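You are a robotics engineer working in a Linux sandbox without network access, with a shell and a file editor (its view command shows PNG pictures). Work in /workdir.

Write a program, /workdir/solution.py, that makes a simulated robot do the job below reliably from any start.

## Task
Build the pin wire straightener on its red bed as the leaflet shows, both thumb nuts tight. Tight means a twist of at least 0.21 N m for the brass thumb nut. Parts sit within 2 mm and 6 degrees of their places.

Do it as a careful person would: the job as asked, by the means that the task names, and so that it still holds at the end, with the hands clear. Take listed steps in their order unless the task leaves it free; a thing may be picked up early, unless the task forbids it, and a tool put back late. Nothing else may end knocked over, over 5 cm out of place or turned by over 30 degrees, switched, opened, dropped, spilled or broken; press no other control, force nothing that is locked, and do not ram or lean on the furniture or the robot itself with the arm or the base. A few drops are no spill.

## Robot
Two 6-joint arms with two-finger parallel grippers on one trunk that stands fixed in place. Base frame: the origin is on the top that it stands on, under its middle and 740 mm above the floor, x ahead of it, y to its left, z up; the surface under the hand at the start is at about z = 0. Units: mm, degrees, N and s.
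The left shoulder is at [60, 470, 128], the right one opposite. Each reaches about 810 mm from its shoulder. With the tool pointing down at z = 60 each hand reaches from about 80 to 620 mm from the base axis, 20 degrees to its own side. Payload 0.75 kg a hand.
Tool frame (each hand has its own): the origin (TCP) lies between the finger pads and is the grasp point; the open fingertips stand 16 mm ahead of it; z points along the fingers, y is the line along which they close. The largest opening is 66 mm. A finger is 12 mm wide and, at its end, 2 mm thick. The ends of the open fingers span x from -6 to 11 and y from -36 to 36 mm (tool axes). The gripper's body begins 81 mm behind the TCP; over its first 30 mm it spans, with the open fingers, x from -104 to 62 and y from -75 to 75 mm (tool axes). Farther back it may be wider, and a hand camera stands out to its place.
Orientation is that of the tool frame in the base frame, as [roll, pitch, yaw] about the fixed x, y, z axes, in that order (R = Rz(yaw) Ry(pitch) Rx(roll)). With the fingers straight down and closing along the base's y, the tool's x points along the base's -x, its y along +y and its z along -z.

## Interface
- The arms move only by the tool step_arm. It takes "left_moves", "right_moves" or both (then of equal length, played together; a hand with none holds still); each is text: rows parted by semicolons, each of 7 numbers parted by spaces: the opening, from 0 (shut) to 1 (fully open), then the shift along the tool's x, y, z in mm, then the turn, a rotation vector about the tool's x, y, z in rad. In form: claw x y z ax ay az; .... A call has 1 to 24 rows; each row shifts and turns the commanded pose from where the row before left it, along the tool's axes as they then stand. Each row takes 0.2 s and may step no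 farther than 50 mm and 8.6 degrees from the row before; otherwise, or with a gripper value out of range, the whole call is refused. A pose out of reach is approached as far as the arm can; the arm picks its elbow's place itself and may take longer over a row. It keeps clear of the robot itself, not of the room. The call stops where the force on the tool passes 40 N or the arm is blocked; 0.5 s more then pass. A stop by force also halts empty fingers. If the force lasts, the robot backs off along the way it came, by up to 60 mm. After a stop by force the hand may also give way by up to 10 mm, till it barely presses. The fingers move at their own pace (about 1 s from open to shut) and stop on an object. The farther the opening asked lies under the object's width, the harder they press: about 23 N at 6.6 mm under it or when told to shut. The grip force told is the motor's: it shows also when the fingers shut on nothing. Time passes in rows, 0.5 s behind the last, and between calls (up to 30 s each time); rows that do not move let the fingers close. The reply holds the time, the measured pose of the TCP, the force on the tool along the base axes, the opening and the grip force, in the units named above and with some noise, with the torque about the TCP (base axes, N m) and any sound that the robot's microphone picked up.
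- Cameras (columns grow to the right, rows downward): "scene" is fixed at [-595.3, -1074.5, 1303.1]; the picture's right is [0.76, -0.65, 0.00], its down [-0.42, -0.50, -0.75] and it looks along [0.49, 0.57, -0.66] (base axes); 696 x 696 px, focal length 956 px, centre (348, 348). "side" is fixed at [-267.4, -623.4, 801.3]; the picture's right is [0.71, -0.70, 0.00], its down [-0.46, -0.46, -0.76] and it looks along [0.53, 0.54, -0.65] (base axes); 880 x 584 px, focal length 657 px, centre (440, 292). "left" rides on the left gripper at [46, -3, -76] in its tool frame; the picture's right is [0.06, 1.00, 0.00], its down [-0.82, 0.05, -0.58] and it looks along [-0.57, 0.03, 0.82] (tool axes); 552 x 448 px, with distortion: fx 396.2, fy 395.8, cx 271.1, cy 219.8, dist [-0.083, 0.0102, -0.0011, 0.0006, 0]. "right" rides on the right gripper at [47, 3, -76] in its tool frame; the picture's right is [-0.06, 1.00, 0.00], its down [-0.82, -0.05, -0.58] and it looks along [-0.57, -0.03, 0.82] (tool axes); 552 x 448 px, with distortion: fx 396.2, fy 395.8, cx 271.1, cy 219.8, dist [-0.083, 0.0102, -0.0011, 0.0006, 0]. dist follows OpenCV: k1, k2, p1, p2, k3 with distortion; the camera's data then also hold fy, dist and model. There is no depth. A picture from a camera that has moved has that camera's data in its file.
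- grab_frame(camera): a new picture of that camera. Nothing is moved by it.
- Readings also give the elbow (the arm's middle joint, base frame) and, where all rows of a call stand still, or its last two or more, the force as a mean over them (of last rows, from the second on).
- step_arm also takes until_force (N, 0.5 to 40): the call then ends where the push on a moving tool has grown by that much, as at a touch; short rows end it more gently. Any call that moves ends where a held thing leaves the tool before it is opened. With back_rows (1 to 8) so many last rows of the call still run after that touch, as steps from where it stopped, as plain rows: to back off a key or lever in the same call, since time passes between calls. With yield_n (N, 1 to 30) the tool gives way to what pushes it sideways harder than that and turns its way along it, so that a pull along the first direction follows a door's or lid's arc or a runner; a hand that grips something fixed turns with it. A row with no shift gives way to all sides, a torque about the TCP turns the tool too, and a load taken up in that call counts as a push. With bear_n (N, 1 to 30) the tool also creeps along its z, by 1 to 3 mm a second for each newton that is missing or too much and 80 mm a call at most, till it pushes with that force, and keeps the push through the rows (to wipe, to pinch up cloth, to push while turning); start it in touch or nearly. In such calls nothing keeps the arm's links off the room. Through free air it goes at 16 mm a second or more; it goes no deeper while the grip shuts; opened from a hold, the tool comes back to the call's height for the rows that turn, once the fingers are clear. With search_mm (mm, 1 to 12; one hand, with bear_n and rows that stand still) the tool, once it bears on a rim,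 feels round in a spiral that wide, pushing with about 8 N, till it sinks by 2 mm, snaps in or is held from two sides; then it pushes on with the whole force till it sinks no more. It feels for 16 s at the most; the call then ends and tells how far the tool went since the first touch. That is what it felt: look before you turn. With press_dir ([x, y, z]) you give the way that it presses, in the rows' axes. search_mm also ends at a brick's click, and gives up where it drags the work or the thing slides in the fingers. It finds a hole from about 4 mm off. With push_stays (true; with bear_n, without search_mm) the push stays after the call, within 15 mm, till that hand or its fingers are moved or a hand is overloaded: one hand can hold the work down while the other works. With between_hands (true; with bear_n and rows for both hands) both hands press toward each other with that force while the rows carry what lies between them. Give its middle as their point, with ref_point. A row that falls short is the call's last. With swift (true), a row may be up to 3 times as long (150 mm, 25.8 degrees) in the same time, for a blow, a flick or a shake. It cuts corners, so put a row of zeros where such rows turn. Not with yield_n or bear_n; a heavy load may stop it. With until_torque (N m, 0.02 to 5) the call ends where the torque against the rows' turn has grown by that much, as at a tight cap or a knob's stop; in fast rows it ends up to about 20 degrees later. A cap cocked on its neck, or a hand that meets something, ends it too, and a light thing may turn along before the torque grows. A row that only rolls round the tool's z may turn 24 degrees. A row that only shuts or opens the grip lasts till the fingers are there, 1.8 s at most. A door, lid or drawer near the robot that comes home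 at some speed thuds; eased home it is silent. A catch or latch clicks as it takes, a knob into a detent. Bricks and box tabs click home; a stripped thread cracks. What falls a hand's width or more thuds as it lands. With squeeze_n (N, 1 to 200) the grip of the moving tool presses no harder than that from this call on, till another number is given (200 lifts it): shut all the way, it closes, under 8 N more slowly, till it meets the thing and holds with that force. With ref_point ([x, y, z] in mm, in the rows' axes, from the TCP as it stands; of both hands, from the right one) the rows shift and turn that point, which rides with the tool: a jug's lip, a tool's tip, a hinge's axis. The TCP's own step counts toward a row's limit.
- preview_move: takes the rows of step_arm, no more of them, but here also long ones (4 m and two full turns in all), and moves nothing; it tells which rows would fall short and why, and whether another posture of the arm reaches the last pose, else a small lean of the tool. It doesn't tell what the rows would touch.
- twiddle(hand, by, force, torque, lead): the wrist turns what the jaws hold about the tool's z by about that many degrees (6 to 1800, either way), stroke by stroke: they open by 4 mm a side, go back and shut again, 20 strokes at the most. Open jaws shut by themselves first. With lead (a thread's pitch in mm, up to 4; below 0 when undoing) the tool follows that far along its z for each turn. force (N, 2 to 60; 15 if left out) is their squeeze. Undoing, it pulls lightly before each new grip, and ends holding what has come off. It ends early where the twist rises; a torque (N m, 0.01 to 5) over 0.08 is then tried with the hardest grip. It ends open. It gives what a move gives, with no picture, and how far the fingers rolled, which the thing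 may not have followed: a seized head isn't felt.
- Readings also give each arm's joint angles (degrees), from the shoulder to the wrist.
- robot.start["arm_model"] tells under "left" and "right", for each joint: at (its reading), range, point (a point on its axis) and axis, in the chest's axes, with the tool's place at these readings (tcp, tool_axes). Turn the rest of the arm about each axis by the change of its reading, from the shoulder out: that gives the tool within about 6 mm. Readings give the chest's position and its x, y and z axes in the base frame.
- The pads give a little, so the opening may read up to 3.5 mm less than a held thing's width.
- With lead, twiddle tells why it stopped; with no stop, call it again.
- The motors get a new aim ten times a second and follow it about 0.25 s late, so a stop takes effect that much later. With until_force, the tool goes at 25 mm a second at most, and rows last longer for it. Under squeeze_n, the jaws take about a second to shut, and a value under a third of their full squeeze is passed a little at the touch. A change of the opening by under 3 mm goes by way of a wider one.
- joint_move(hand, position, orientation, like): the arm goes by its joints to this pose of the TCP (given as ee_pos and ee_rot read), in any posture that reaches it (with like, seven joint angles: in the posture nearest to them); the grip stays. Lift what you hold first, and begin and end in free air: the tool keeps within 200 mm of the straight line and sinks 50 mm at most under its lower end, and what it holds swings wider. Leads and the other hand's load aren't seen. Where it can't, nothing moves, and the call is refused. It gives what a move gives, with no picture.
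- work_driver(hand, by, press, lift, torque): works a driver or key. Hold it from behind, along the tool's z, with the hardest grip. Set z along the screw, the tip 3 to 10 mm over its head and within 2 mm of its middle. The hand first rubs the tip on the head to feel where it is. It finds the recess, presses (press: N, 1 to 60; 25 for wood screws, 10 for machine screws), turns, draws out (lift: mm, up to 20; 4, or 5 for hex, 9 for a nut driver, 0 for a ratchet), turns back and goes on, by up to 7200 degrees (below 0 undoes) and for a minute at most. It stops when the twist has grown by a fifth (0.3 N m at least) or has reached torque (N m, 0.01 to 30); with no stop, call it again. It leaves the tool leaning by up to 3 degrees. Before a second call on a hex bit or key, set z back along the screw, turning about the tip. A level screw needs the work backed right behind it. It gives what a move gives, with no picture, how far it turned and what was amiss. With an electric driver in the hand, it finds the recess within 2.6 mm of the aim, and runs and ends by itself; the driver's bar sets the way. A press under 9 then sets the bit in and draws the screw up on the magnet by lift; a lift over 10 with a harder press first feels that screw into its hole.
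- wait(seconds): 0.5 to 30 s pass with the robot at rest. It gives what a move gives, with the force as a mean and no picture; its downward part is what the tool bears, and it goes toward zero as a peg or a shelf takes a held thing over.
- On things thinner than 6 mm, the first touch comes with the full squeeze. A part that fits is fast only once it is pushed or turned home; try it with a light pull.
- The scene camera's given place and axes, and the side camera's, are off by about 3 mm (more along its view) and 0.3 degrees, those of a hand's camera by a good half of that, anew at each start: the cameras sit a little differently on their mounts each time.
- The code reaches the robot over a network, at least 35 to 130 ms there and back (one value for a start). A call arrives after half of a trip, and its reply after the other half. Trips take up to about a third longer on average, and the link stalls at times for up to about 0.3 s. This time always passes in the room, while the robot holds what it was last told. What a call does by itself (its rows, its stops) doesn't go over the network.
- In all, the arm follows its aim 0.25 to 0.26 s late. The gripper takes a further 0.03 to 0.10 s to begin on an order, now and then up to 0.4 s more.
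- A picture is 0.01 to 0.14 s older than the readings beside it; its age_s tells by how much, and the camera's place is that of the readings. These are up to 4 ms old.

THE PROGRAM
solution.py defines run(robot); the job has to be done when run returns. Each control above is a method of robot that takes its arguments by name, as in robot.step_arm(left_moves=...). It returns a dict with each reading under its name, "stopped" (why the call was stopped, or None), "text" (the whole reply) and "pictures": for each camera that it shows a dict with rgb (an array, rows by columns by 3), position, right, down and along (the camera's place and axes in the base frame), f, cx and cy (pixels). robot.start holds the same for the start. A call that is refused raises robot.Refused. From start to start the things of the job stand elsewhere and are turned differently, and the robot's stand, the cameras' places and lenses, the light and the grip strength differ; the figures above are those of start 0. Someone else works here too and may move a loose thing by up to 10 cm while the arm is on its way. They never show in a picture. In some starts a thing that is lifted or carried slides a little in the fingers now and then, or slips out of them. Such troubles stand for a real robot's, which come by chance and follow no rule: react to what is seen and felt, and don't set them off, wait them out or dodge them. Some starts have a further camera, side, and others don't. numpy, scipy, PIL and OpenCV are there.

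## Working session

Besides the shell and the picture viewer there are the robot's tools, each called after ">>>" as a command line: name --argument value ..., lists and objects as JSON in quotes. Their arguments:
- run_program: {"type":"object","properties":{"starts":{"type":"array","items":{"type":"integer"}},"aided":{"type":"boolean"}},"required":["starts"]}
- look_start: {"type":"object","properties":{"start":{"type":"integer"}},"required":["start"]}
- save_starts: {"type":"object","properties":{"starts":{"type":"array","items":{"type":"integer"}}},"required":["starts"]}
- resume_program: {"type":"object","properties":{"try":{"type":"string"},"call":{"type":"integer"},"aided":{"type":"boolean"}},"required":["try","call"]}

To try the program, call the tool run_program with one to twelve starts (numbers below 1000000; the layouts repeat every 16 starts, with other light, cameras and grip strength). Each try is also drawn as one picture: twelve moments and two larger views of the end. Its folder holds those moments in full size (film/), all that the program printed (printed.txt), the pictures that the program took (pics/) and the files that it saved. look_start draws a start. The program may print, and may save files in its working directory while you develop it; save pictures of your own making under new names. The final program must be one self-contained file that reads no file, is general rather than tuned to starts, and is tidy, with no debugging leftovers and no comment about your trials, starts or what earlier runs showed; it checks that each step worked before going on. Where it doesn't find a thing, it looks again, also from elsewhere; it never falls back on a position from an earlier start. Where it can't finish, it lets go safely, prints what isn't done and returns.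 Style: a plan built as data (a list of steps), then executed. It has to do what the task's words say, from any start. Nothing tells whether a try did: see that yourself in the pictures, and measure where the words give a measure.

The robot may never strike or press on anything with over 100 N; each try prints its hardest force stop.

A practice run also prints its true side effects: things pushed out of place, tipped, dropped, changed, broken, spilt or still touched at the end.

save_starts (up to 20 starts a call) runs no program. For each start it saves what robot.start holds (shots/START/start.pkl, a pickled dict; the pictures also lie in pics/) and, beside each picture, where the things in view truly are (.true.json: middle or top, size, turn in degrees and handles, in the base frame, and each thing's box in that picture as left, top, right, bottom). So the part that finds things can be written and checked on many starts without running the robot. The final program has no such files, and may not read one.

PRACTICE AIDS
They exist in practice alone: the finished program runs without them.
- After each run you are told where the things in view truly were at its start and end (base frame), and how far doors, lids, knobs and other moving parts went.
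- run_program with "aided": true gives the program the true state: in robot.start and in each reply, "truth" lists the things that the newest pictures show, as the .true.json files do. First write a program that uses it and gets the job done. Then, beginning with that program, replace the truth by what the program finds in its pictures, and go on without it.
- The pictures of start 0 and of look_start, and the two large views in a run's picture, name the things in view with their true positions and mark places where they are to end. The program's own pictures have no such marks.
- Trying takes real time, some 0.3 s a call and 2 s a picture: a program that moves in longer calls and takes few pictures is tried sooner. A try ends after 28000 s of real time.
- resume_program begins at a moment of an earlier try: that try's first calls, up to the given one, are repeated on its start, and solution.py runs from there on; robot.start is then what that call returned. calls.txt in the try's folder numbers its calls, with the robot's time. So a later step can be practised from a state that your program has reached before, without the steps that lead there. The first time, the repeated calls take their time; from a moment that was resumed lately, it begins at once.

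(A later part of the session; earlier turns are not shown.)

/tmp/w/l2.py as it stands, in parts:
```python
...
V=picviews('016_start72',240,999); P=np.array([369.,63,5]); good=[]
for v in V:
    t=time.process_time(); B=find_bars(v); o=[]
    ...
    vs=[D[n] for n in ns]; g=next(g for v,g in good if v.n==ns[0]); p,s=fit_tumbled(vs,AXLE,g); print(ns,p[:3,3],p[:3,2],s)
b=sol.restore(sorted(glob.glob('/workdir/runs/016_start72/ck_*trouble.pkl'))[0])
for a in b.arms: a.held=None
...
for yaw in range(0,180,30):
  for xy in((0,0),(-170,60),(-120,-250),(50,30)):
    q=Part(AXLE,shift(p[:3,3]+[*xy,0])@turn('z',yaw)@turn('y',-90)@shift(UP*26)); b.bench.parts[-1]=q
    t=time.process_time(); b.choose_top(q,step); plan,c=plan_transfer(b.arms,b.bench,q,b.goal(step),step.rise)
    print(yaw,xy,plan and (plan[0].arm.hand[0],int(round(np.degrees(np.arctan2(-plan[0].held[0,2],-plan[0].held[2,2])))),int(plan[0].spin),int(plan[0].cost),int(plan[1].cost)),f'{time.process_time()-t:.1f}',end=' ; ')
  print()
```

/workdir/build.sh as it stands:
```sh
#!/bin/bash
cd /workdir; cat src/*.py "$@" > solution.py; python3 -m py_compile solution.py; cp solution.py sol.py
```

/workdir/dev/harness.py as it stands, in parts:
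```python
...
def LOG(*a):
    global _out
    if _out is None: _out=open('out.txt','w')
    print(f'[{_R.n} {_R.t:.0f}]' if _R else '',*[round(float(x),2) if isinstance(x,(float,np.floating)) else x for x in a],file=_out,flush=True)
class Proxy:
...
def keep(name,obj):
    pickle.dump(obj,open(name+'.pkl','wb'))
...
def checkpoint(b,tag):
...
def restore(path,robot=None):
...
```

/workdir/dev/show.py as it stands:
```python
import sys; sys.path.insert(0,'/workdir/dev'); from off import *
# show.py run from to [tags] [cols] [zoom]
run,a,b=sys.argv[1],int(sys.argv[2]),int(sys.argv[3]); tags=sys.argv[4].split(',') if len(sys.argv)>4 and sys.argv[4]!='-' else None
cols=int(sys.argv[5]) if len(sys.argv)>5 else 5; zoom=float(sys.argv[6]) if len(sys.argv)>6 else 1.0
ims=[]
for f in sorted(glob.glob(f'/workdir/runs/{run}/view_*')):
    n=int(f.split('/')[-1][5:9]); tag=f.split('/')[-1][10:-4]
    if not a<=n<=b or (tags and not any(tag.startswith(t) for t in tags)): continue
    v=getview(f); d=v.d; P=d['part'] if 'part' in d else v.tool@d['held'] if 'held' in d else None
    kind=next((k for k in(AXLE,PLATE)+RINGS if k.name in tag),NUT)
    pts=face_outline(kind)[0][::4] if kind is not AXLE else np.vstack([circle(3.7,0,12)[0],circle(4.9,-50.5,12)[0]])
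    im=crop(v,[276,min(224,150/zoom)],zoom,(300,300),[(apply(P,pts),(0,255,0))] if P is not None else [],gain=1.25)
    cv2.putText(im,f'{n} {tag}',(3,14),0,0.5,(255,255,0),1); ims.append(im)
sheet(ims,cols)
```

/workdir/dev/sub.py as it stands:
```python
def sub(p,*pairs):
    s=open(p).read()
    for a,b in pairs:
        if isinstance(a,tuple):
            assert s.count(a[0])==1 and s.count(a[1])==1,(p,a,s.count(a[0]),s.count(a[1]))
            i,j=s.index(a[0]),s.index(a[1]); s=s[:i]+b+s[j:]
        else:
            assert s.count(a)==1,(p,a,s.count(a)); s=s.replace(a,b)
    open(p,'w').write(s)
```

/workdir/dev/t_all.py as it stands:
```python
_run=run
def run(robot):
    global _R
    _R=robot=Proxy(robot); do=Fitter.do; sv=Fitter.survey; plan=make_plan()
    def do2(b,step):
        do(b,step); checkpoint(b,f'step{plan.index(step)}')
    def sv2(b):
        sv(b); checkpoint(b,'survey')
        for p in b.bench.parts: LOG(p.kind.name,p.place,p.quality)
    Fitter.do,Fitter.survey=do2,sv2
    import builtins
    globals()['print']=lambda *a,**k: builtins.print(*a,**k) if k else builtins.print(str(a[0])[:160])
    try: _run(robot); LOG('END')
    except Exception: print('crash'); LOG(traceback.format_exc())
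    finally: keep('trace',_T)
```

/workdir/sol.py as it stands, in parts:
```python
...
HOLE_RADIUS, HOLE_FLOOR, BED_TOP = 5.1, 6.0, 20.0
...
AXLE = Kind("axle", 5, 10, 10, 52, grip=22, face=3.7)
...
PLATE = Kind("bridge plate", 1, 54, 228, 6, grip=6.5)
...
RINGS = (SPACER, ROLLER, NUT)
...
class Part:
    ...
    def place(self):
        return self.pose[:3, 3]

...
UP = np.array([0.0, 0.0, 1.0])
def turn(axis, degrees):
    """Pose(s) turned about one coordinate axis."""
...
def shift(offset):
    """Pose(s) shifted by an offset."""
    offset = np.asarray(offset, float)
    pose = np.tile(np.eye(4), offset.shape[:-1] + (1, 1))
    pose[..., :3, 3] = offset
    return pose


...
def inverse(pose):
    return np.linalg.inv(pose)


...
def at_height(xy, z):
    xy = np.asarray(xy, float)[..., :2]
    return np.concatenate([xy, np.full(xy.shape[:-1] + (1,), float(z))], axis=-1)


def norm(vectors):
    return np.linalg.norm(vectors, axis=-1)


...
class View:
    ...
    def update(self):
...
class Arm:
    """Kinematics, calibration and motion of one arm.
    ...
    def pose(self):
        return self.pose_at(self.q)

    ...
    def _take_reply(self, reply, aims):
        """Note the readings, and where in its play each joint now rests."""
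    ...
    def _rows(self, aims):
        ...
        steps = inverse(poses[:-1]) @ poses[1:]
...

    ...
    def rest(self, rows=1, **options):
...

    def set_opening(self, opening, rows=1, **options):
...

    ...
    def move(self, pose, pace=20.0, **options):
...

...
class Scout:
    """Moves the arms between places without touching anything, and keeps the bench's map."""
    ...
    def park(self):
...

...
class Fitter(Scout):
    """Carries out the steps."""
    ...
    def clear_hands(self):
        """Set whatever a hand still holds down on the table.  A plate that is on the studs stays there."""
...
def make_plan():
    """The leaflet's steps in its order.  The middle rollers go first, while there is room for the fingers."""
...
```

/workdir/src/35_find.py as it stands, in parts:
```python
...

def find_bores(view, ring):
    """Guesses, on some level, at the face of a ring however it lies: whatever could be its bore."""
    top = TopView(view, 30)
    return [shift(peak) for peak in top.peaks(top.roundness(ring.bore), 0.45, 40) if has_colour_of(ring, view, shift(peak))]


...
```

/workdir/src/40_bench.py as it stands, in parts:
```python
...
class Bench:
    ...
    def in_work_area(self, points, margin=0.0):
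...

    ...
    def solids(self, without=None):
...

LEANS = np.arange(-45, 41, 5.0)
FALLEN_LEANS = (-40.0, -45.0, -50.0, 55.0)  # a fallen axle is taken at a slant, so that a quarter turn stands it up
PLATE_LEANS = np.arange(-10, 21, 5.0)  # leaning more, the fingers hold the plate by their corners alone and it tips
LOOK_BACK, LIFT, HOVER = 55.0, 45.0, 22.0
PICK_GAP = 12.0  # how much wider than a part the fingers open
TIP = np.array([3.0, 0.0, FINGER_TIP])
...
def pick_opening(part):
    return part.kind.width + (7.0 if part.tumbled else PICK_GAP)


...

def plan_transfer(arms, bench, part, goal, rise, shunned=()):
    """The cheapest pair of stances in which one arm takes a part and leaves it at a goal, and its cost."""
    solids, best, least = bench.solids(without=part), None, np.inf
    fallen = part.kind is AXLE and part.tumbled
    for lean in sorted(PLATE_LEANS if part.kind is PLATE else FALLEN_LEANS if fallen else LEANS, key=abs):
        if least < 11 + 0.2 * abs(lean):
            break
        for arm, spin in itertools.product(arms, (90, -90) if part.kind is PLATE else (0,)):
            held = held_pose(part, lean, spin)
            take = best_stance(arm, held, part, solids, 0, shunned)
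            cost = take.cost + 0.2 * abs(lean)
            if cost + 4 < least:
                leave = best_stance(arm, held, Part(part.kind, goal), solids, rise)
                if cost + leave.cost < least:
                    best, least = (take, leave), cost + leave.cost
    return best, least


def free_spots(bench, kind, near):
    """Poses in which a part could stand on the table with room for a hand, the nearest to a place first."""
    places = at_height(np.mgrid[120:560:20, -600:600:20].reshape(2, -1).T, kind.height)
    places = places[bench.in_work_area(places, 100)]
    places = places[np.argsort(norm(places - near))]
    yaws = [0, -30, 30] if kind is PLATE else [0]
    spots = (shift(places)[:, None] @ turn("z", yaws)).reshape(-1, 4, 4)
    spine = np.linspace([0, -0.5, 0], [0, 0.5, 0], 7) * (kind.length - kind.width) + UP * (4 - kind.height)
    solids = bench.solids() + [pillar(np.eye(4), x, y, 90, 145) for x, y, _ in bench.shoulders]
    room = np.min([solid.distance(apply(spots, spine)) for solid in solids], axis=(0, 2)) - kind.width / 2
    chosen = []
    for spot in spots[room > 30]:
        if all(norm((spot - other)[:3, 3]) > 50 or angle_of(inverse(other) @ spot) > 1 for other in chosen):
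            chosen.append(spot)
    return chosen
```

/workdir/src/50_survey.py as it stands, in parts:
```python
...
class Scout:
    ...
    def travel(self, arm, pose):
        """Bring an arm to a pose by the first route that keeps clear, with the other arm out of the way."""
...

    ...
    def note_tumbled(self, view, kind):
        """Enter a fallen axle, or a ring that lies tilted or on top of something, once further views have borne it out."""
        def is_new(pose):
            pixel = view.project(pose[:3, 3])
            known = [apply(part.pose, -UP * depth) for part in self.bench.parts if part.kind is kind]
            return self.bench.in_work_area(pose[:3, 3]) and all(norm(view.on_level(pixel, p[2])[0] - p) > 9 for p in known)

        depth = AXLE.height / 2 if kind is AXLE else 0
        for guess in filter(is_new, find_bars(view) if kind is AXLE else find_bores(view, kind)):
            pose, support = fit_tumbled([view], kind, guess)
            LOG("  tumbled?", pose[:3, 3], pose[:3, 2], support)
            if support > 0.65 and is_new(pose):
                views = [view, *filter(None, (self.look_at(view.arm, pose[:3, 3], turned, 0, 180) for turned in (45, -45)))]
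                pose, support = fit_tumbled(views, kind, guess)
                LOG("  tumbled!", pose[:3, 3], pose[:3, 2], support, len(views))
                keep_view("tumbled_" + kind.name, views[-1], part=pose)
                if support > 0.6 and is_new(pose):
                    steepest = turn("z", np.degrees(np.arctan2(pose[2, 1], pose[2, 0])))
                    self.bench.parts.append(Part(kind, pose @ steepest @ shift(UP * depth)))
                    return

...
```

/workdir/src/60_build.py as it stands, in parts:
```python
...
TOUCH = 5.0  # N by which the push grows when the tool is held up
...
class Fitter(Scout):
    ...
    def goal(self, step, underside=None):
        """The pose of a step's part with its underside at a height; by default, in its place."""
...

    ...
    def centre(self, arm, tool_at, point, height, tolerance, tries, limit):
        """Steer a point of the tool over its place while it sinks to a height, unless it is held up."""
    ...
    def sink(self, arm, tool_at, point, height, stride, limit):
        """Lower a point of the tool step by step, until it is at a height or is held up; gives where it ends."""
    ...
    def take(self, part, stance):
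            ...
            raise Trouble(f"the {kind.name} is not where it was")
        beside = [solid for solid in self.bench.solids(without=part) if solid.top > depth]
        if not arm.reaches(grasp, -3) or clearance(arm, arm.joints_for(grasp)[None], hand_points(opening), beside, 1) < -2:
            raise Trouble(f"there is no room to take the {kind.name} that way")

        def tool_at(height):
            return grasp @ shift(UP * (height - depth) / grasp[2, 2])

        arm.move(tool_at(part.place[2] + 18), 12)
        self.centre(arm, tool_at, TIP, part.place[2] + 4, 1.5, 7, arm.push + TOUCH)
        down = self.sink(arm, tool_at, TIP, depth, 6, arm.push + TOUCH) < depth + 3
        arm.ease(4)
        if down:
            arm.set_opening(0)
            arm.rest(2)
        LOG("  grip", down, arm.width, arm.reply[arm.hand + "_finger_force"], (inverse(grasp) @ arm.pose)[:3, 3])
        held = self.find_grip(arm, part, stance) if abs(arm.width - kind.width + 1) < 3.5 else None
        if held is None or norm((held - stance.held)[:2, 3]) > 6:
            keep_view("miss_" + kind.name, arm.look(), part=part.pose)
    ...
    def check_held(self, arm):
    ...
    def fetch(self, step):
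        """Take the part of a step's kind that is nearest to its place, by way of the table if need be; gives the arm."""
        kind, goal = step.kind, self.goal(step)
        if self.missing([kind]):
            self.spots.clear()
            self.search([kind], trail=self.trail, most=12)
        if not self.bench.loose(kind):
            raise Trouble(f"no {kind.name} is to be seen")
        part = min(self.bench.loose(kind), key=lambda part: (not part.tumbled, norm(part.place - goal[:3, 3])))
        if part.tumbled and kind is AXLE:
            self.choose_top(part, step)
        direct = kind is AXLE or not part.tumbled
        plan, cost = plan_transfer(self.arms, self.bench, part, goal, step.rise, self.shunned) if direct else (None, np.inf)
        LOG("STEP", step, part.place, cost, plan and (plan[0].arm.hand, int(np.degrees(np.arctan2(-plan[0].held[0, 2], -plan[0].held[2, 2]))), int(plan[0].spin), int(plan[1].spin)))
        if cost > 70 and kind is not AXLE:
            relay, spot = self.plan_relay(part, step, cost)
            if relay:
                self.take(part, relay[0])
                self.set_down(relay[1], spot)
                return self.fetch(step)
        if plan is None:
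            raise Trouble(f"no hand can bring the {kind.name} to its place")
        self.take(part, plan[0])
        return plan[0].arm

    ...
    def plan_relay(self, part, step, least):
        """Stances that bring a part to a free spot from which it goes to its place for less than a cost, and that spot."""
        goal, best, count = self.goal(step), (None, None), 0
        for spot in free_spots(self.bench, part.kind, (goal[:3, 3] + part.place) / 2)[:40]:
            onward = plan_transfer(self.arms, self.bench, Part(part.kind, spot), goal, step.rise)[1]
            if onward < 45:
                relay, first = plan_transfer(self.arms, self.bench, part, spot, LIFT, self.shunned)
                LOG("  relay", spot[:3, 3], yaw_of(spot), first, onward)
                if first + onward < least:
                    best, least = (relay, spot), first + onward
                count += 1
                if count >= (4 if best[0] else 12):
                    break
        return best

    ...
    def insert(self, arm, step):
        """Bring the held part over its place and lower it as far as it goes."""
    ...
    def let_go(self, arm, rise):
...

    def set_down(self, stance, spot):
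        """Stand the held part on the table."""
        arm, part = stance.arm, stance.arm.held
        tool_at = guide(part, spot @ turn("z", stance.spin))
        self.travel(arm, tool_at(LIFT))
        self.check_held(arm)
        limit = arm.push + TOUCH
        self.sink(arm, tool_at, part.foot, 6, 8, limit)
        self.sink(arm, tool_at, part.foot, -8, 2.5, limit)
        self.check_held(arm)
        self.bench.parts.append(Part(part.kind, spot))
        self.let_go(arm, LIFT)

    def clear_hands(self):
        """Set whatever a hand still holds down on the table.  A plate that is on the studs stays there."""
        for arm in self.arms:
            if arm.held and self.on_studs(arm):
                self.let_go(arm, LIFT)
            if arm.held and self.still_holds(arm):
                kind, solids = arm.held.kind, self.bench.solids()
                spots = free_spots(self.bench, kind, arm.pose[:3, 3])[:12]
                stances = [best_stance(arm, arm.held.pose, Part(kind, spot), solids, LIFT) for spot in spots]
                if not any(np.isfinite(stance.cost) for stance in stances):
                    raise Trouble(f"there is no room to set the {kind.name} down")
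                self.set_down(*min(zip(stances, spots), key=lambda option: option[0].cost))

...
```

```bash
cd /workdir; python3 - <<'E'
import sys; sys.path.insert(0,'dev')
from sub import sub
sub('src/50_survey.py',
('''                    steepest = turn("z", np.degrees(np.arctan2(pose[2, 1], pose[2, 0])))
                    self.bench.parts.append(Part(kind, pose @ steepest @ shift(UP * depth)))
''','''                    self.bench.parts.append(Part(kind, lay_axle(pose) if kind is AXLE else pose))
'''))
sub('src/35_find.py',
('''def find_bores(''','''def lay_axle(middle):
    """The pose, x upward, of a fallen axle with this middle.  Close above the table or the bed it can only lie level."""
    x, y, z = middle[:3, 2]
    height, tilt = middle[2, 3], np.degrees(np.arcsin(z))
    for level in (AXLE.width / 2, BED_TOP + AXLE.width / 2):
        if abs(height - level) < 4 and abs(tilt) < 10:
            height, tilt = level, 0
    attitude = turn("z", np.degrees(np.arctan2(-y, -x))) @ turn("y", tilt - 90)
    return shift(at_height(middle[:3, 3], height)) @ attitude @ shift(UP * AXLE.height / 2)


def find_bores('''))
sub('src/40_bench.py',
("FALLEN_LEANS = (-40.0, -45.0, -50.0, 55.0)  # a fallen axle is taken at a slant, so that a quarter turn stands it up\n",
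 "# A fallen axle is taken at a slant, so that a quarter turn stands it up, or else from above to be laid elsewhere.\nFALLEN_LEANS = (-40.0, -45.0, -50.0, 55.0, -70.0, 70.0, -90.0, 90.0)\n"),
(('def free_spots','    solids = bench.solids() + '),'''def free_spots(bench, kind, near, lying=False):
    """Poses in which a part could stand or lie on the table with room for a hand, the nearest to a place first."""
    places = at_height(np.mgrid[120:560:20, -600:600:20].reshape(2, -1).T, kind.width / 2 if lying else kind.height)
    places = places[bench.in_work_area(places, 100)]
    places = places[np.argsort(norm(places - near))]
    yaws = [0, 90, 180, 270] if lying else [0, -30, 30] if kind is PLATE else [0]
    spots = (shift(places)[:, None] @ turn("z", yaws) @ turn("y", -90 * lying)).reshape(-1, 4, 4)
    spine = np.linspace([0, -0.5, 0], [0, 0.5, 0], 7) * (kind.length - kind.width) + UP * (4 - kind.height)
    spine = np.vstack([spine, np.zeros(3)])
'''))
sub('src/60_build.py',
("        if cost > 70 and kind is not AXLE:","        if cost > 70 and (part.tumbled or kind is not AXLE):"),
("(goal[:3, 3] + part.place) / 2)[:40]:","(goal[:3, 3] + part.place) / 2, lying=part.kind is AXLE)[:40]:"),
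(('    def set_down','    def clear_hands'),'''    def set_down(self, stance, spot):
        """Set the held part on the table."""
        arm, part, level = stance.arm, stance.arm.held, spot[2, 3]

        def tool_at(height):
            return shift(UP * (height - level)) @ spot @ turn("z", stance.spin) @ inverse(part.pose)

        self.travel(arm, tool_at(level + LIFT))
        self.check_held(arm)
        limit = arm.push + TOUCH
        self.sink(arm, tool_at, part.place, level + 6, 8, limit)
        self.sink(arm, tool_at, part.place, level - 8, 2.5, limit)
        self.check_held(arm)
        self.bench.parts.append(Part(part.kind, spot))
        self.let_go(arm, LIFT)

'''))
E
./build.sh dev/harness.py dev/t_all.py; cat dev/t_resume.py; grep -n "held thing" runs/016_start72/calls.txt | cut -c1-150; sed -n '236,241p' runs/016_start72/calls.txt | cut -c1-120; ls runs/016_start72 | grep ck_ | tr '\n' ' '
cd /tmp/w; python3 - <<'E'
s=open('l2.py').read()
a=s.index("for v in V:"); b=s.index("b=sol.restore")
s=s[:a]+"p=shift([371,67,6])@turn('z',-10)@turn('y',95); print(lay_axle(p))\n"+s[b:]
s=s.replace("    print(yaw,xy,plan","    if c>70:\n        r,spot=b.plan_relay(q,step,c); print('RELAY',r and (r[0].arm.hand[0],int(round(np.degrees(np.arctan2(-r[0].held[0,2],-r[0].held[2,2])))),int(r[0].cost),spot[:2,3]),end=' ')\n    print(yaw,xy,plan").replace("((0,0),(-170,60),(-120,-250),(50,30))","((-120,-250),(50,30),(-35,30))")
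open('l3.py','w').write(s)
E
python3 l3.py
```

```text
def run(robot):
    global _R
    path,first=open('/workdir/dev/resume.txt').read().split()
    _R=robot=Proxy(robot,int(path.split('ck_')[1][:4])); b=restore('/workdir/runs/'+path,robot); i=-1
    try:
        for i,step in list(enumerate(make_plan()))[int(first.split(':')[0]):int(first.split(':')[1])]:
            b.do(step); checkpoint(b,f'step{i}')
        b.park()
    except Trouble as e: print('trouble',i,e)
    except Exception: print('crash',i); LOG(traceback.format_exc())
    finally: keep('trace',_T)
236 456.4 s grab_frame
237 460.0 s step_arm
238 460.8 s step_arm
239 460.8 s grab_frame
240 464.2 s step_arm
241 465.0 s step_arm
ck_0173_survey.pkl ck_0202_trouble.pkl ck_0211_trouble.pkl ck_0217_trouble.pkl ck_0223_trouble.pkl ck_0230_trouble.pkl ck_0236_trouble.pkl ck_0246_trouble.pkl ck_0269_trouble.pkl [[ -0.    -0.17   0.98 396.61]
 [  0.    -0.98  -0.17  62.49]
 [  1.     0.     0.     5.  ]
 [  0.     0.     0.     1.  ]]
RELAY ('r', -90, 44, array([ 200., -220.])) 0 (-120, -250) None 16.2 ; 0 (50, 30) ('l', -50, 352, 22, 6) 2.4 ; RELAY None 0 (-35, 30) None 35.7 ; 
RELAY None 30 (-120, -250) ('r', 70, 150, 63, 8) 43.4 ; RELAY None 30 (50, 30) ('l', -50, 15, 56, 6) 44.9 ; RELAY None 30 (-35, 30) None 40.6 ; 
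RELAY ('r', 90, 61, array([ 200., -220.])) 60 (-120, -250) None 17.4 ; RELAY None 60 (50, 30) None 43.5 ; 60 (-35, 30) ('l', 70, 172, 17, 14) 1.9 ; 
RELAY None 90 (-120, -250) None 35.6 ; RELAY None 90 (50, 30) None 39.4 ; RELAY None 90 (-35, 30) ('l', 70, 202, 42, 14) 37.3 ; 
RELAY None 120 (-120, -250) None 29.4 ; RELAY None 120 (50, 30) None 37.6 ; 120 (-35, 30) ('r', 55, 180, 50, 6) 3.0 ; 
RELAY None 150 (-120, -250) None 29.5 ; RELAY None 150 (50, 30) ('l', 70, 150, 55, 14) 47.0 ; RELAY ('l', 90, 10, array([380.,   0.])) 150 (-35, 30) None 14.5 ; 
```

```bash
cd /workdir; python3 - <<'E'
import sys; sys.path.insert(0,'dev')
from sub import sub
sub('src/40_bench.py',
(("LEANS = np.arange(-45, 41, 5.0)","LOOK_BACK, LIFT, HOVER"),""),
('''def plan_transfer(''','''def leans_for(part, goal):
    """The angles between the fingers and a part's axis that are worth trying, the smallest first."""
    if part.kind is PLATE:
        # Leaning more, the fingers hold the plate by their corners alone and it tips.
        return 0, 5, -5, 10, -10, 15, 20
    if part.kind is AXLE and part.tumbled:
        # Taken at a slant, a fallen axle is stood up by a quarter turn.
        return (-40, -45, -50, 55) if goal[2, 2] > 0.9 else (-70, 70, -90, 90)
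    return sorted(range(-45, 41, 5), key=abs)


def plan_transfer('''),
("    fallen = part.kind is AXLE and part.tumbled\n    for lean in sorted(PLATE_LEANS if part.kind is PLATE else FALLEN_LEANS if fallen else LEANS, key=abs):","    for lean in leans_for(part, goal):"))
E
cat > dev/t_resume.py <<'E'
def run(robot):
    global _R
    path,first=open('/workdir/dev/resume.txt').read().split()
    _R=robot=Proxy(robot,int(path.split('ck_')[1][:4])); b=restore('/workdir/runs/'+path,robot); i=-1
    for v in b.views: v.update()
    do=True
    try:
        a,z=map(int,first.split(':')); trail=b.trail
        for i,step in list(enumerate(make_plan()))[a:z]:
            if i==a and 'trouble' in path:
                try: b.clear_hands(); getattr(b,step.verb)(step); continue
                except Trouble as e: LOG('TROUBLE',e)
            b.do(step); checkpoint(b,f'step{i}')
        b.park()
    except Trouble as e: print('trouble',i,e)
    except Exception: print('crash',i); LOG(traceback.format_exc())
    finally: keep('trace',_T)
E
echo "016_start72/ck_0202_trouble.pkl 0:1" > dev/resume.txt; ./build.sh dev/harness.py dev/t_resume.py; grep -n "LEANS" src/*.py; sed -n '200,204p' runs/016_start72/calls.txt | cut -c1-100
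```

```text
200 381.9 s grab_frame
201 383.9 s step_arm
202 386.6 s step_arm
203 387.6 s step_arm
204 388.4 s step_arm
```

>>> resume_program --try "016_start72" --call 202 --aided true

```text
start 72: the program ran to its end; ended at 511 s after 98 calls; force stops 0; side effects: none; picture: runs/017_start72/film.png
truly, at the start (base frame, mm): roller axle middle [330.0, 324.0, 34.0], turned -90.0 degrees; brass spacer middle [221.0, 92.0, 5.0], turned 177.0 degrees; grooved roller middle [83.0, -337.0, 9.0], turned 152.0 degrees; roller axle middle [330.0, 282.0, 34.0], turned -90.0 degrees; brass spacer middle [205.0, 52.0, 5.0], turned 16.0 degrees; grooved roller middle [190.0, -50.0, 9.0], turned -134.0 degrees; roller axle middle [330.0, 240.0, 34.0], turned -90.0 degrees; brass spacer middle [225.0, 136.0, 5.0], turned -127.0 degrees; grooved roller middle [270.0, -199.0, 9.0], turned -88.0 degrees; roller axle middle [330.0, 198.0, 34.0], turned -90.0 degrees; brass spacer middle [90.0, -117.0, 5.0], turned 168.0 degrees; grooved roller middle [172.0, -371.0, 9.0], turned 86.0 degrees; roller axle middle [330.0, 156.0, 34.0], turned -90.0 degrees; brass spacer middle [144.0, 5.0, 5.0], turned -29.0 degrees; grooved roller middle [359.0, -161.0, 9.0], turned -68.0 degrees; black bridge plate middle [350.0, -330.0, 21.0], turned -90.0 degrees
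truly, at the end (base frame, mm): roller axle middle [330.0, 324.0, 34.0], turned -90.0 degrees; brass spacer middle [221.0, 92.0, 5.0], turned 177.0 degrees; grooved roller middle [83.0, -337.0, 9.0], turned 152.0 degrees; roller axle middle [330.0, 282.0, 34.0], turned -90.0 degrees; brass spacer middle [205.0, 52.0, 5.0], turned 16.0 degrees; grooved roller middle [190.0, -50.0, 9.0], turned -134.0 degrees; roller axle middle [330.0, 240.0, 34.0], turned -90.0 degrees; brass spacer middle [225.0, 136.0, 5.0], turned -127.0 degrees; grooved roller middle [270.0, -199.0, 9.0], turned -88.0 degrees; roller axle middle [330.0, 198.0, 34.0], turned -90.0 degrees; brass spacer middle [90.0, -117.0, 5.0], turned 168.0 degrees; grooved roller middle [172.0, -371.0, 9.0], turned 86.0 degrees; roller axle middle [297.0, -96.0, 32.0], turned -163.0 degrees; brass spacer middle [144.0, 5.0, 5.0], turned -29.0 degrees; grooved roller middle [359.0, -161.0, 9.0], turned -68.0 degrees; black bridge plate middle [350.0, -330.0, 21.0], turned -90.0 degrees
```

```bash
cd /workdir; cut -c1-140 runs/017_start72/out.txt | head -100; python3 dev/show.py 017_start72 0 1000 - 6 1.0
```

```text
[205 388]   swing left [367.69 162.41 235.  ] 0 0.0 25.0
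[208 393]   tumbled? [370.77  79.49   7.93] [ 0.97 -0.07  0.22] 1.0
[208 393]   swing left [341.66  85.63  94.97] 0 0.0 25.0
[211 398]   swing left [376.91 108.61  94.97] 0 0.0 25.0
[214 403]   tumbled! [370.16  78.52   4.38] [ 0.99 -0.15 -0.  ] 0.91 3
[214 403]  search left [367.69 162.41 235.  ] 45.1 []
[214 403] STEP put the axle at (17.5, -56) on the bed [344.44  82.31   5.  ] 37.86 ('left', 54, 180, 337)
[214 403]   swing left [317.53  86.27  61.85] 0 0.0 11.9
[217 410]   sight axle [344.44  82.31   5.  ] [346.48  82.36   5.  ] 0.93
[218 412]    centre 2.65 13.28 0.6
[219 413]    centre 0.93 6.67 3.6
[220 414]    centre 1.62 3.82 1.6
[221 414]    centre 2.71 2.91 4.8
[222 415]    centre 2.7 2.43 6.2
[223 416]    sink [-0.43 -0.24  5.35] [0.2, 2.0, 10.7]
[224 416]    sink [0.15 0.4  4.32] [1.2, 0.5, 13.4]
[225 417]   grip False 17.9 1.9 [-0.64 -4.98  1.68]
[230 422] TROUBLE the fingers did not close well on the axle
[230 422] STEP put the axle at (17.5, -56) on the bed [346.48  82.36   5.  ] 37.86 ('left', 54, 180, 337)
[230 422]   swing left [319.56  86.31  61.85] 0 0.0 12.8
[233 425]   sight axle [346.48  82.36   5.  ] [347.07  86.26   5.  ] 0.1
[233 425] TROUBLE the axle is not where it was
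[233 425]   swing left [367.69 162.41 235.  ] 0 0.0 17.3
[236 431]   tumbled? [374.36  98.48   5.26] [ 0.97 -0.24 -0.1 ] 0.98
[236 431]   swing left [345.07 103.73  92.3 ] 0 0.0 25.0
[239 437]   swing left [379.61 127.77  92.3 ] 0 0.0 25.0
[242 441]   tumbled! [375.03  98.39   5.93] [ 0.96 -0.25 -0.12] 0.67 3
[242 441]  search left [367.69 162.41 235.  ] 27.6 []
[242 441] STEP put the axle at (17.5, -56) on the bed [349.86 104.87   5.  ] 51.18 ('left', -49, 352, 157)
[242 441]   swing left [323.32 104.06  61.22] 2 0.0 20.4
[245 449]   sight axle [349.86 104.87   5.  ] [349.14 103.6    5.  ] 0.98
[246 451]    centre 4.04 15.31 0.8
[247 451]    centre 1.16 9.1 1.3
[248 452]    centre 1.29 5.25 4.2
[249 453]    centre 3.05 5.16 9.7
[250 454]    sink [-5.94 -2.93  9.49] [-9.4, 11.5, 16.7]
[251 454]   grip False 16.6 0.0 [ -2.24  -2.78 -10.74]
[256 459] TROUBLE the fingers did not close well on the axle
[256 459] STEP put the axle at (17.5, -56) on the bed [349.14 103.6    5.  ] 63.24 ('left', 54, 180, 337)
[256 459]   swing left [322.59 109.45  61.85] 0 0.0 17.5
[260 469]   sight axle [349.14 103.6    5.  ] [350.   103.63   5.  ] 0.85
[261 470]    centre 2.86 14.26 2.5
[262 471]    centre 1.06 6.99 1.2
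[263 472]    centre 1.15 2.1 2.0
[264 472]    centre 0.63 0.71 1.3
[265 473]    sink [-1.34 -0.28  1.58] [-1.3, 2.9, 0.9]
[266 474]    sink [ 0.57 -0.61 -0.  ] [-0.1, -0.5, 2.0]
[268 476]   grip True 8.4 22.4 [ 0.66 -0.16  0.87]
[271 479]   swing left [304.34 -81.54  88.62] 2 0.0 22.0
[273 485]    centre 25.27 6.48 1.3
[274 486]    centre 2.09 -7.01 -2.1
[275 487]    centre 2.37 0.92 -1.8
[276 488]    centre 2.08 2.75 0.0
[277 488]    centre 1.6 2.24 0.6
[280 490]   foot 0.72 0.7 55
[280 490]    centre 25.6 12.44 0.8
[281 491]    centre 3.17 5.65 -0.2
[282 492]    centre 2.65 1.24 0.4
[283 492]    centre 1.73 -0.02 0.1
[284 493]    centre 1.91 -4.47 -0.1
[285 494]    centre 1.1 -1.2 -2.3
[286 495]    centre 0.64 -0.76 -1.7
[287 496]    centre 0.57 0.08 -1.4
[288 496]    sink [ 0.34 -0.12  7.76] [-2.1, 2.3, 0.0]
[289 497]    sink [-0.33 -0.03  6.96] [-1.5, 1.9, 0.4]
[290 498]    sink [-0.54  0.12  5.47] [0.1, -0.9, 1.6]
[291 499]    sink [-0.24 -0.01  3.09] [0.6, -0.4, 0.5]
[292 499]    sink [-0.04 -0.02  1.61] [1.1, -0.5, 1.7]
[293 500]    sink [ 0.16  0.53 -1.12] [0.0, -1.2, 0.8]
[294 501]    sink [0.26 0.53 3.48] [0.7, 0.6, 0.7]
[295 502]    sink [0.12 0.39 0.08] [-0.5, -0.4, 0.8]
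[299 506]   check [-0.8  0.2  0. ]
[299 506]   swing left [300.1 440.  260. ] 0 0.0 25.0
```

View /workdir/v/a.png

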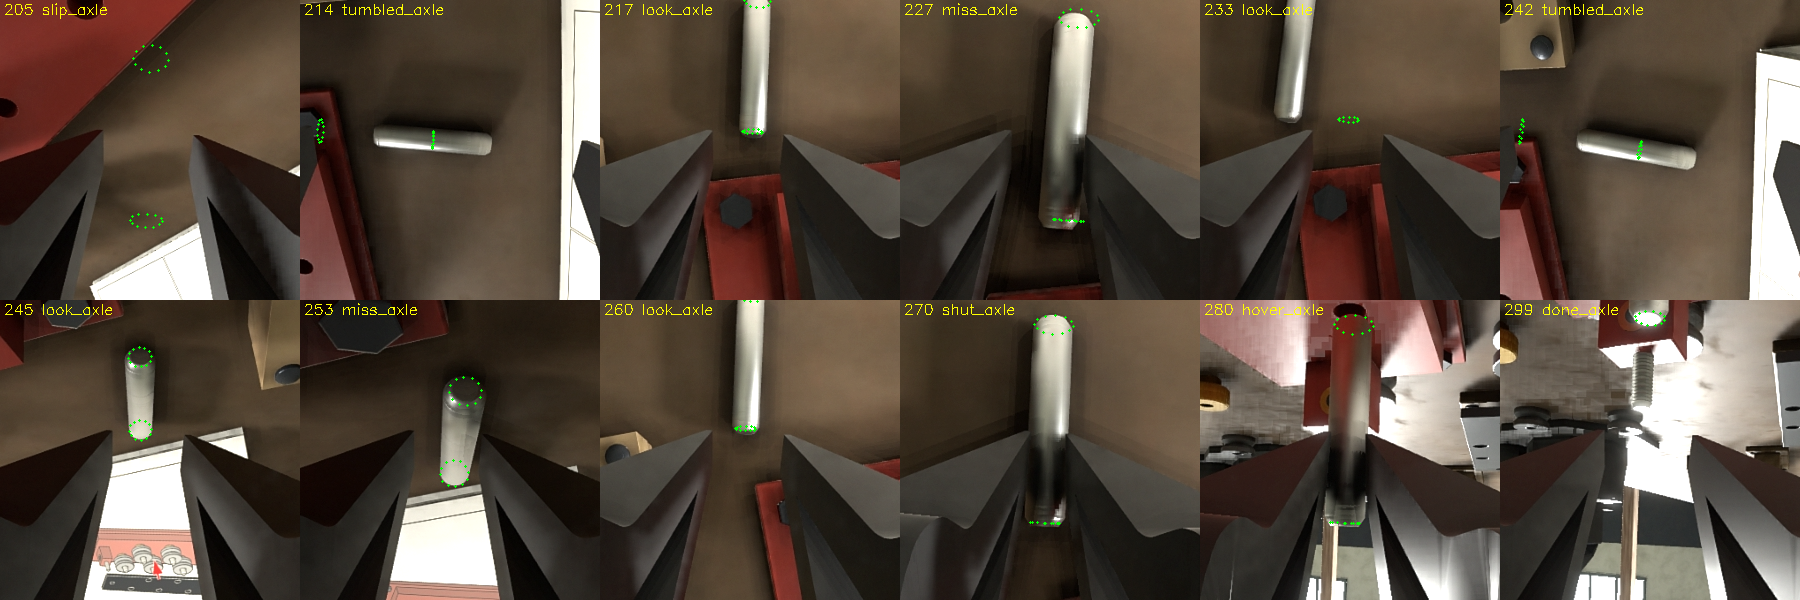

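```bash
cd /workdir; python3 - <<'E'
import sys; sys.path.insert(0,'dev')
from sub import sub
sub('src/40_bench.py',("    return part.kind.width + (7.0 if part.tumbled else PICK_GAP)","    return part.kind.width + (8.0 if part.tumbled and part.kind in RINGS else PICK_GAP)"))
sub('src/60_build.py',
('''        arm.move(tool_at(part.place[2] + 18), 12)
        self.centre(arm, tool_at, TIP, part.place[2] + 4, 1.5, 7, arm.push + TOUCH)
''','''        above = part.place[2] + (12 if part.tumbled else 4)
        arm.move(tool_at(above + 14), 12)
        self.centre(arm, tool_at, TIP, above, 1.5, 7, arm.push + TOUCH)
'''))
E
cd runs; awk -F'[][ ]' '$2>=385 && $2<=430' 016_start69/out.txt | grep -v swing | cut -c1-130; echo; awk -F'[][ ]' '$2>=503 && $2<=530' 016_start75/out.txt | grep -v swing| cut -c1-130; cd ..;  python3 dev/show.py 016_start69 385 430 - 6 1.0
```

```text
[386 496]   check [0.09 1.38 0.  ] 0.7
[386 496] STEP put the spacer at (-17.5, -28) on the bed [463.48  86.26   9.  ] 12.56 ('left', 9, 307, 300)
[389 500]   sight spacer [463.48  86.26   9.  ] [463.48  86.26   9.  ] 0.0
[389 500] TROUBLE the spacer is not where it was
[389 500] STEP put the spacer at (-17.5, -28) on the bed [393.08 257.51   9.  ] 14.82 ('left', 0, 67, 307)
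[392 508]   sight spacer [393.49 257.07   9.  ] [393.5  257.27   9.  ] 0.99
[393 510]    centre 2.16 13.3 1.9
[394 511]    centre 1.2 7.34 1.0
[395 512]    centre 0.34 3.24 2.1
[396 513]    centre 2.01 -1.35 0.8
[397 514]    centre 0.3 -1.94 -0.6
[398 515]    sink [1.62 0.73 8.86] [0.2, 0.1, 0.6]
[399 516]    sink [ 0.44 -0.25  4.47] [1.1, -0.1, 0.6]
[400 516]    sink [-0.05  0.4   2.18] [1.3, -0.3, 1.7]
[401 517]    sink [ 0.75 -0.73 -0.6 ] [-2.1, 1.6, -0.5]
[403 519]   grip True 0.0 24.2 [ 0.7  -1.12  0.49]
[407 524] TROUBLE the fingers did not close well on the spacer
[407 524] STEP put the spacer at (-17.5, -28) on the bed [393.5  257.27   9.  ] 16.6 ('left', 0, 255, 307)
[411 534]   sight spacer [393.5  257.27   9.  ] [393.5  257.27   9.  ] 0.0
[411 534] TROUBLE the spacer is not where it was
[414 539]  search left [436.62 252.6  235.  ] 40.2 []
[414 539] STEP put the spacer at (-17.5, -28) on the bed [445.67 220.09   9.  ] 12.89 ('left', 0, 202, 307)
[417 545]   sight spacer [446.64 220.25   9.  ] [446.66 220.25   9.  ] 1.0
[418 547]    centre 1.73 15.95 1.1
[419 548]    centre 0.13 7.21 1.6
[420 548]    centre 1.21 3.17 1.8
[421 549]    centre 0.3 0.82 0.7
[422 550]    sink [0.47 0.15 7.04] [0.9, -1.0, 1.5]
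[423 551]    sink [-0.76 -0.34  2.8 ] [0.2, -0.5, 1.7]
[424 552]    sink [-0.19  0.37 -0.36] [-1.5, 1.3, 0.4]
[426 554]   grip True 17.9 30.4 [0.73 0.71 0.26]
[428 554]   in hand [-0.02  0.45  0.  ] 1.0

[503 617]   check [-0.41  0.7   0.  ] 0.62
[503 617] STEP put the spacer at (-17.5, 28) on the bed [197.84 155.79   9.  ] 11.63 ('left', 5, 292, 300)
[506 621]   sight spacer [197.19 156.39   9.  ] [197.21 156.37   9.  ] 0.99
[507 623]    centre 1.16 14.15 1.3
[508 624]    centre 1.38 7.67 1.1
[509 625]    centre 0.74 2.23 0.9
[510 626]    centre 0.99 -1.11 0.2
[511 627]    sink [-0.25 -0.31  6.7 ] [0.2, -0.7, 1.0]
[512 627]    sink [0.89 0.56 2.65] [0.0, 1.3, 1.2]
[513 628]    sink [1.31 0.45 1.13] [0.1, 0.0, 0.3]
[514 629]    sink [-0.3  -0.71 -1.41] [0.6, 0.2, 1.3]
[516 632]   grip True 0.0 19.3 [ 1.09 -0.46  1.67]
[520 636] TROUBLE the fingers did not close well on the spacer
[520 636] STEP put the spacer at (-17.5, 28) on the bed [197.21 156.37   9.  ] 12.9 ('left', 5, 0, 300)
[523 641]   sight spacer [197.21 156.37   9.  ] [197.21 156.37   9.  ] 0.0
[523 641] TROUBLE the spacer is not where it was
[527 651]  search left [240.   158.13 235.  ] 27.2 []
[527 651] STEP put the spacer at (-17.5, 28) on the bed [248.62 127.89   9.  ] 15.01 ('left', 0, 82, 300)
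```

View /workdir/v/a.png

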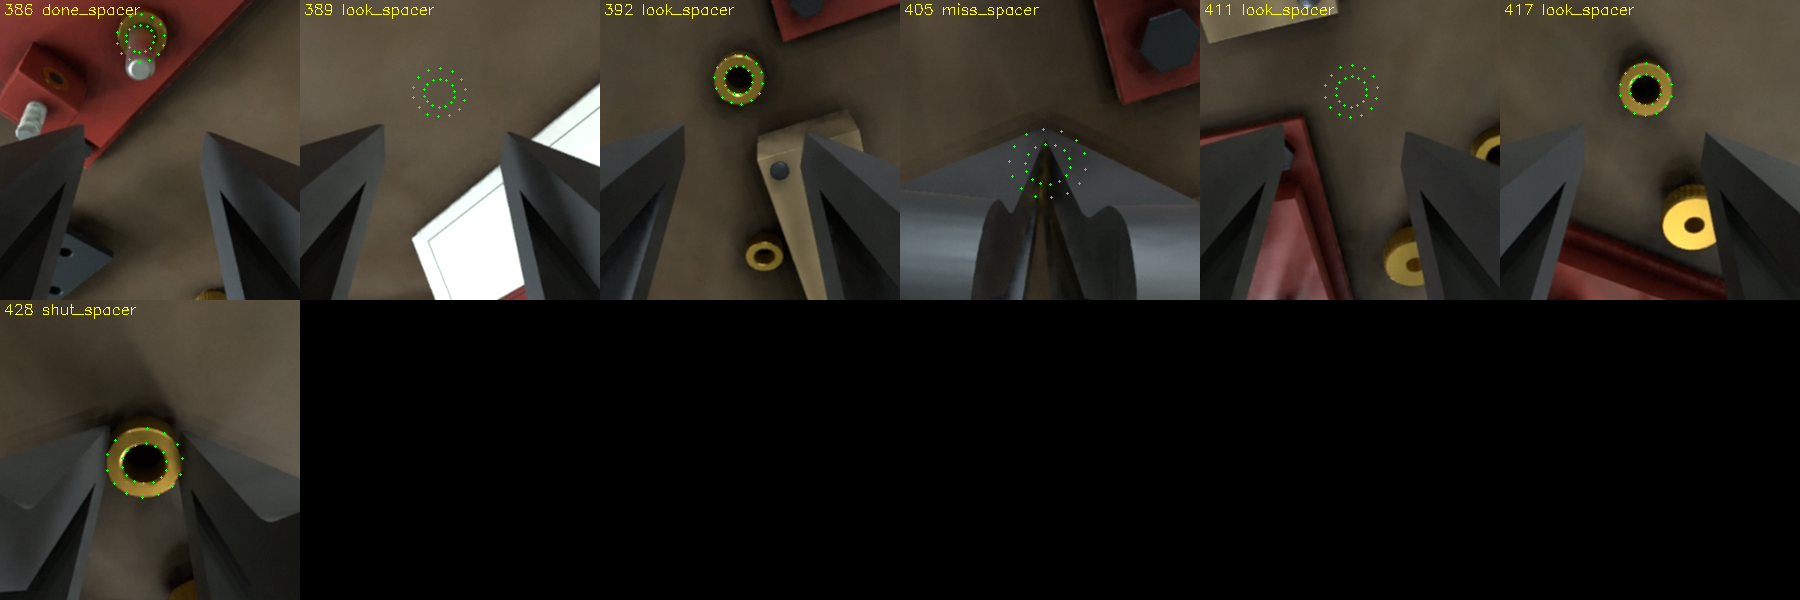

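```bash
cd /workdir; cat > dev/t_inject.py <<'E'
# dev only: drop the held part at a random row of a carry
_k=int(os.getcwd().split('start')[-1]); _rng=np.random.default_rng(_k); _armed=[False]
_steps=set(_rng.choice(5,3,replace=False)) if _k%3==0 else set(_rng.choice(range(5,10),2,replace=False))|set(_rng.choice(range(10,15),2,replace=False))|{16+2*int(_rng.integers(2))}
_send=Arm.send; _do=Fitter.do; _swing=Scout.swing; _in=[False]
def _do2(b,step):
    _armed[0]=make_plan().index(step) in _steps; return _do(b,step)
def _swing2(b,arm,pose):
    _in[0]=True
    try: return _swing(b,arm,pose)
    finally: _in[0]=False
def _send2(a,aims,**o):
    if not(_armed[0] and _in[0] and a.held and len(aims)>=5): return _send(a,aims,**o)
    _armed[0]=False; aims=np.array(aims)[:24]; k=int(_rng.integers(0,max(1,int(len(aims)*0.7)-1))); part=aims[:k+4]
    (key,text),=a._rows(part).items(); rows=[r.split() for r in text.split(';')]
    for r in rows[k:]: r[0]=str((a.held.kind.width+14)/66)
    a._take_reply(a.robot.step_arm(**{key:';'.join(map(' '.join,rows))}),part); a.set_opening(0); a.rest(2)
    LOG('INJECT',a.held.kind.name,k,len(aims),a.pose[:3,3],a.width); a.reply['stopped']='injected'; return a.reply
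Arm.send,Fitter.do,Scout.swing=_send2,_do2,_swing2
E
./build.sh dev/harness.py dev/t_inject.py dev/t_all.py; cp -r src old/src_018
```

```text
(no output)
```

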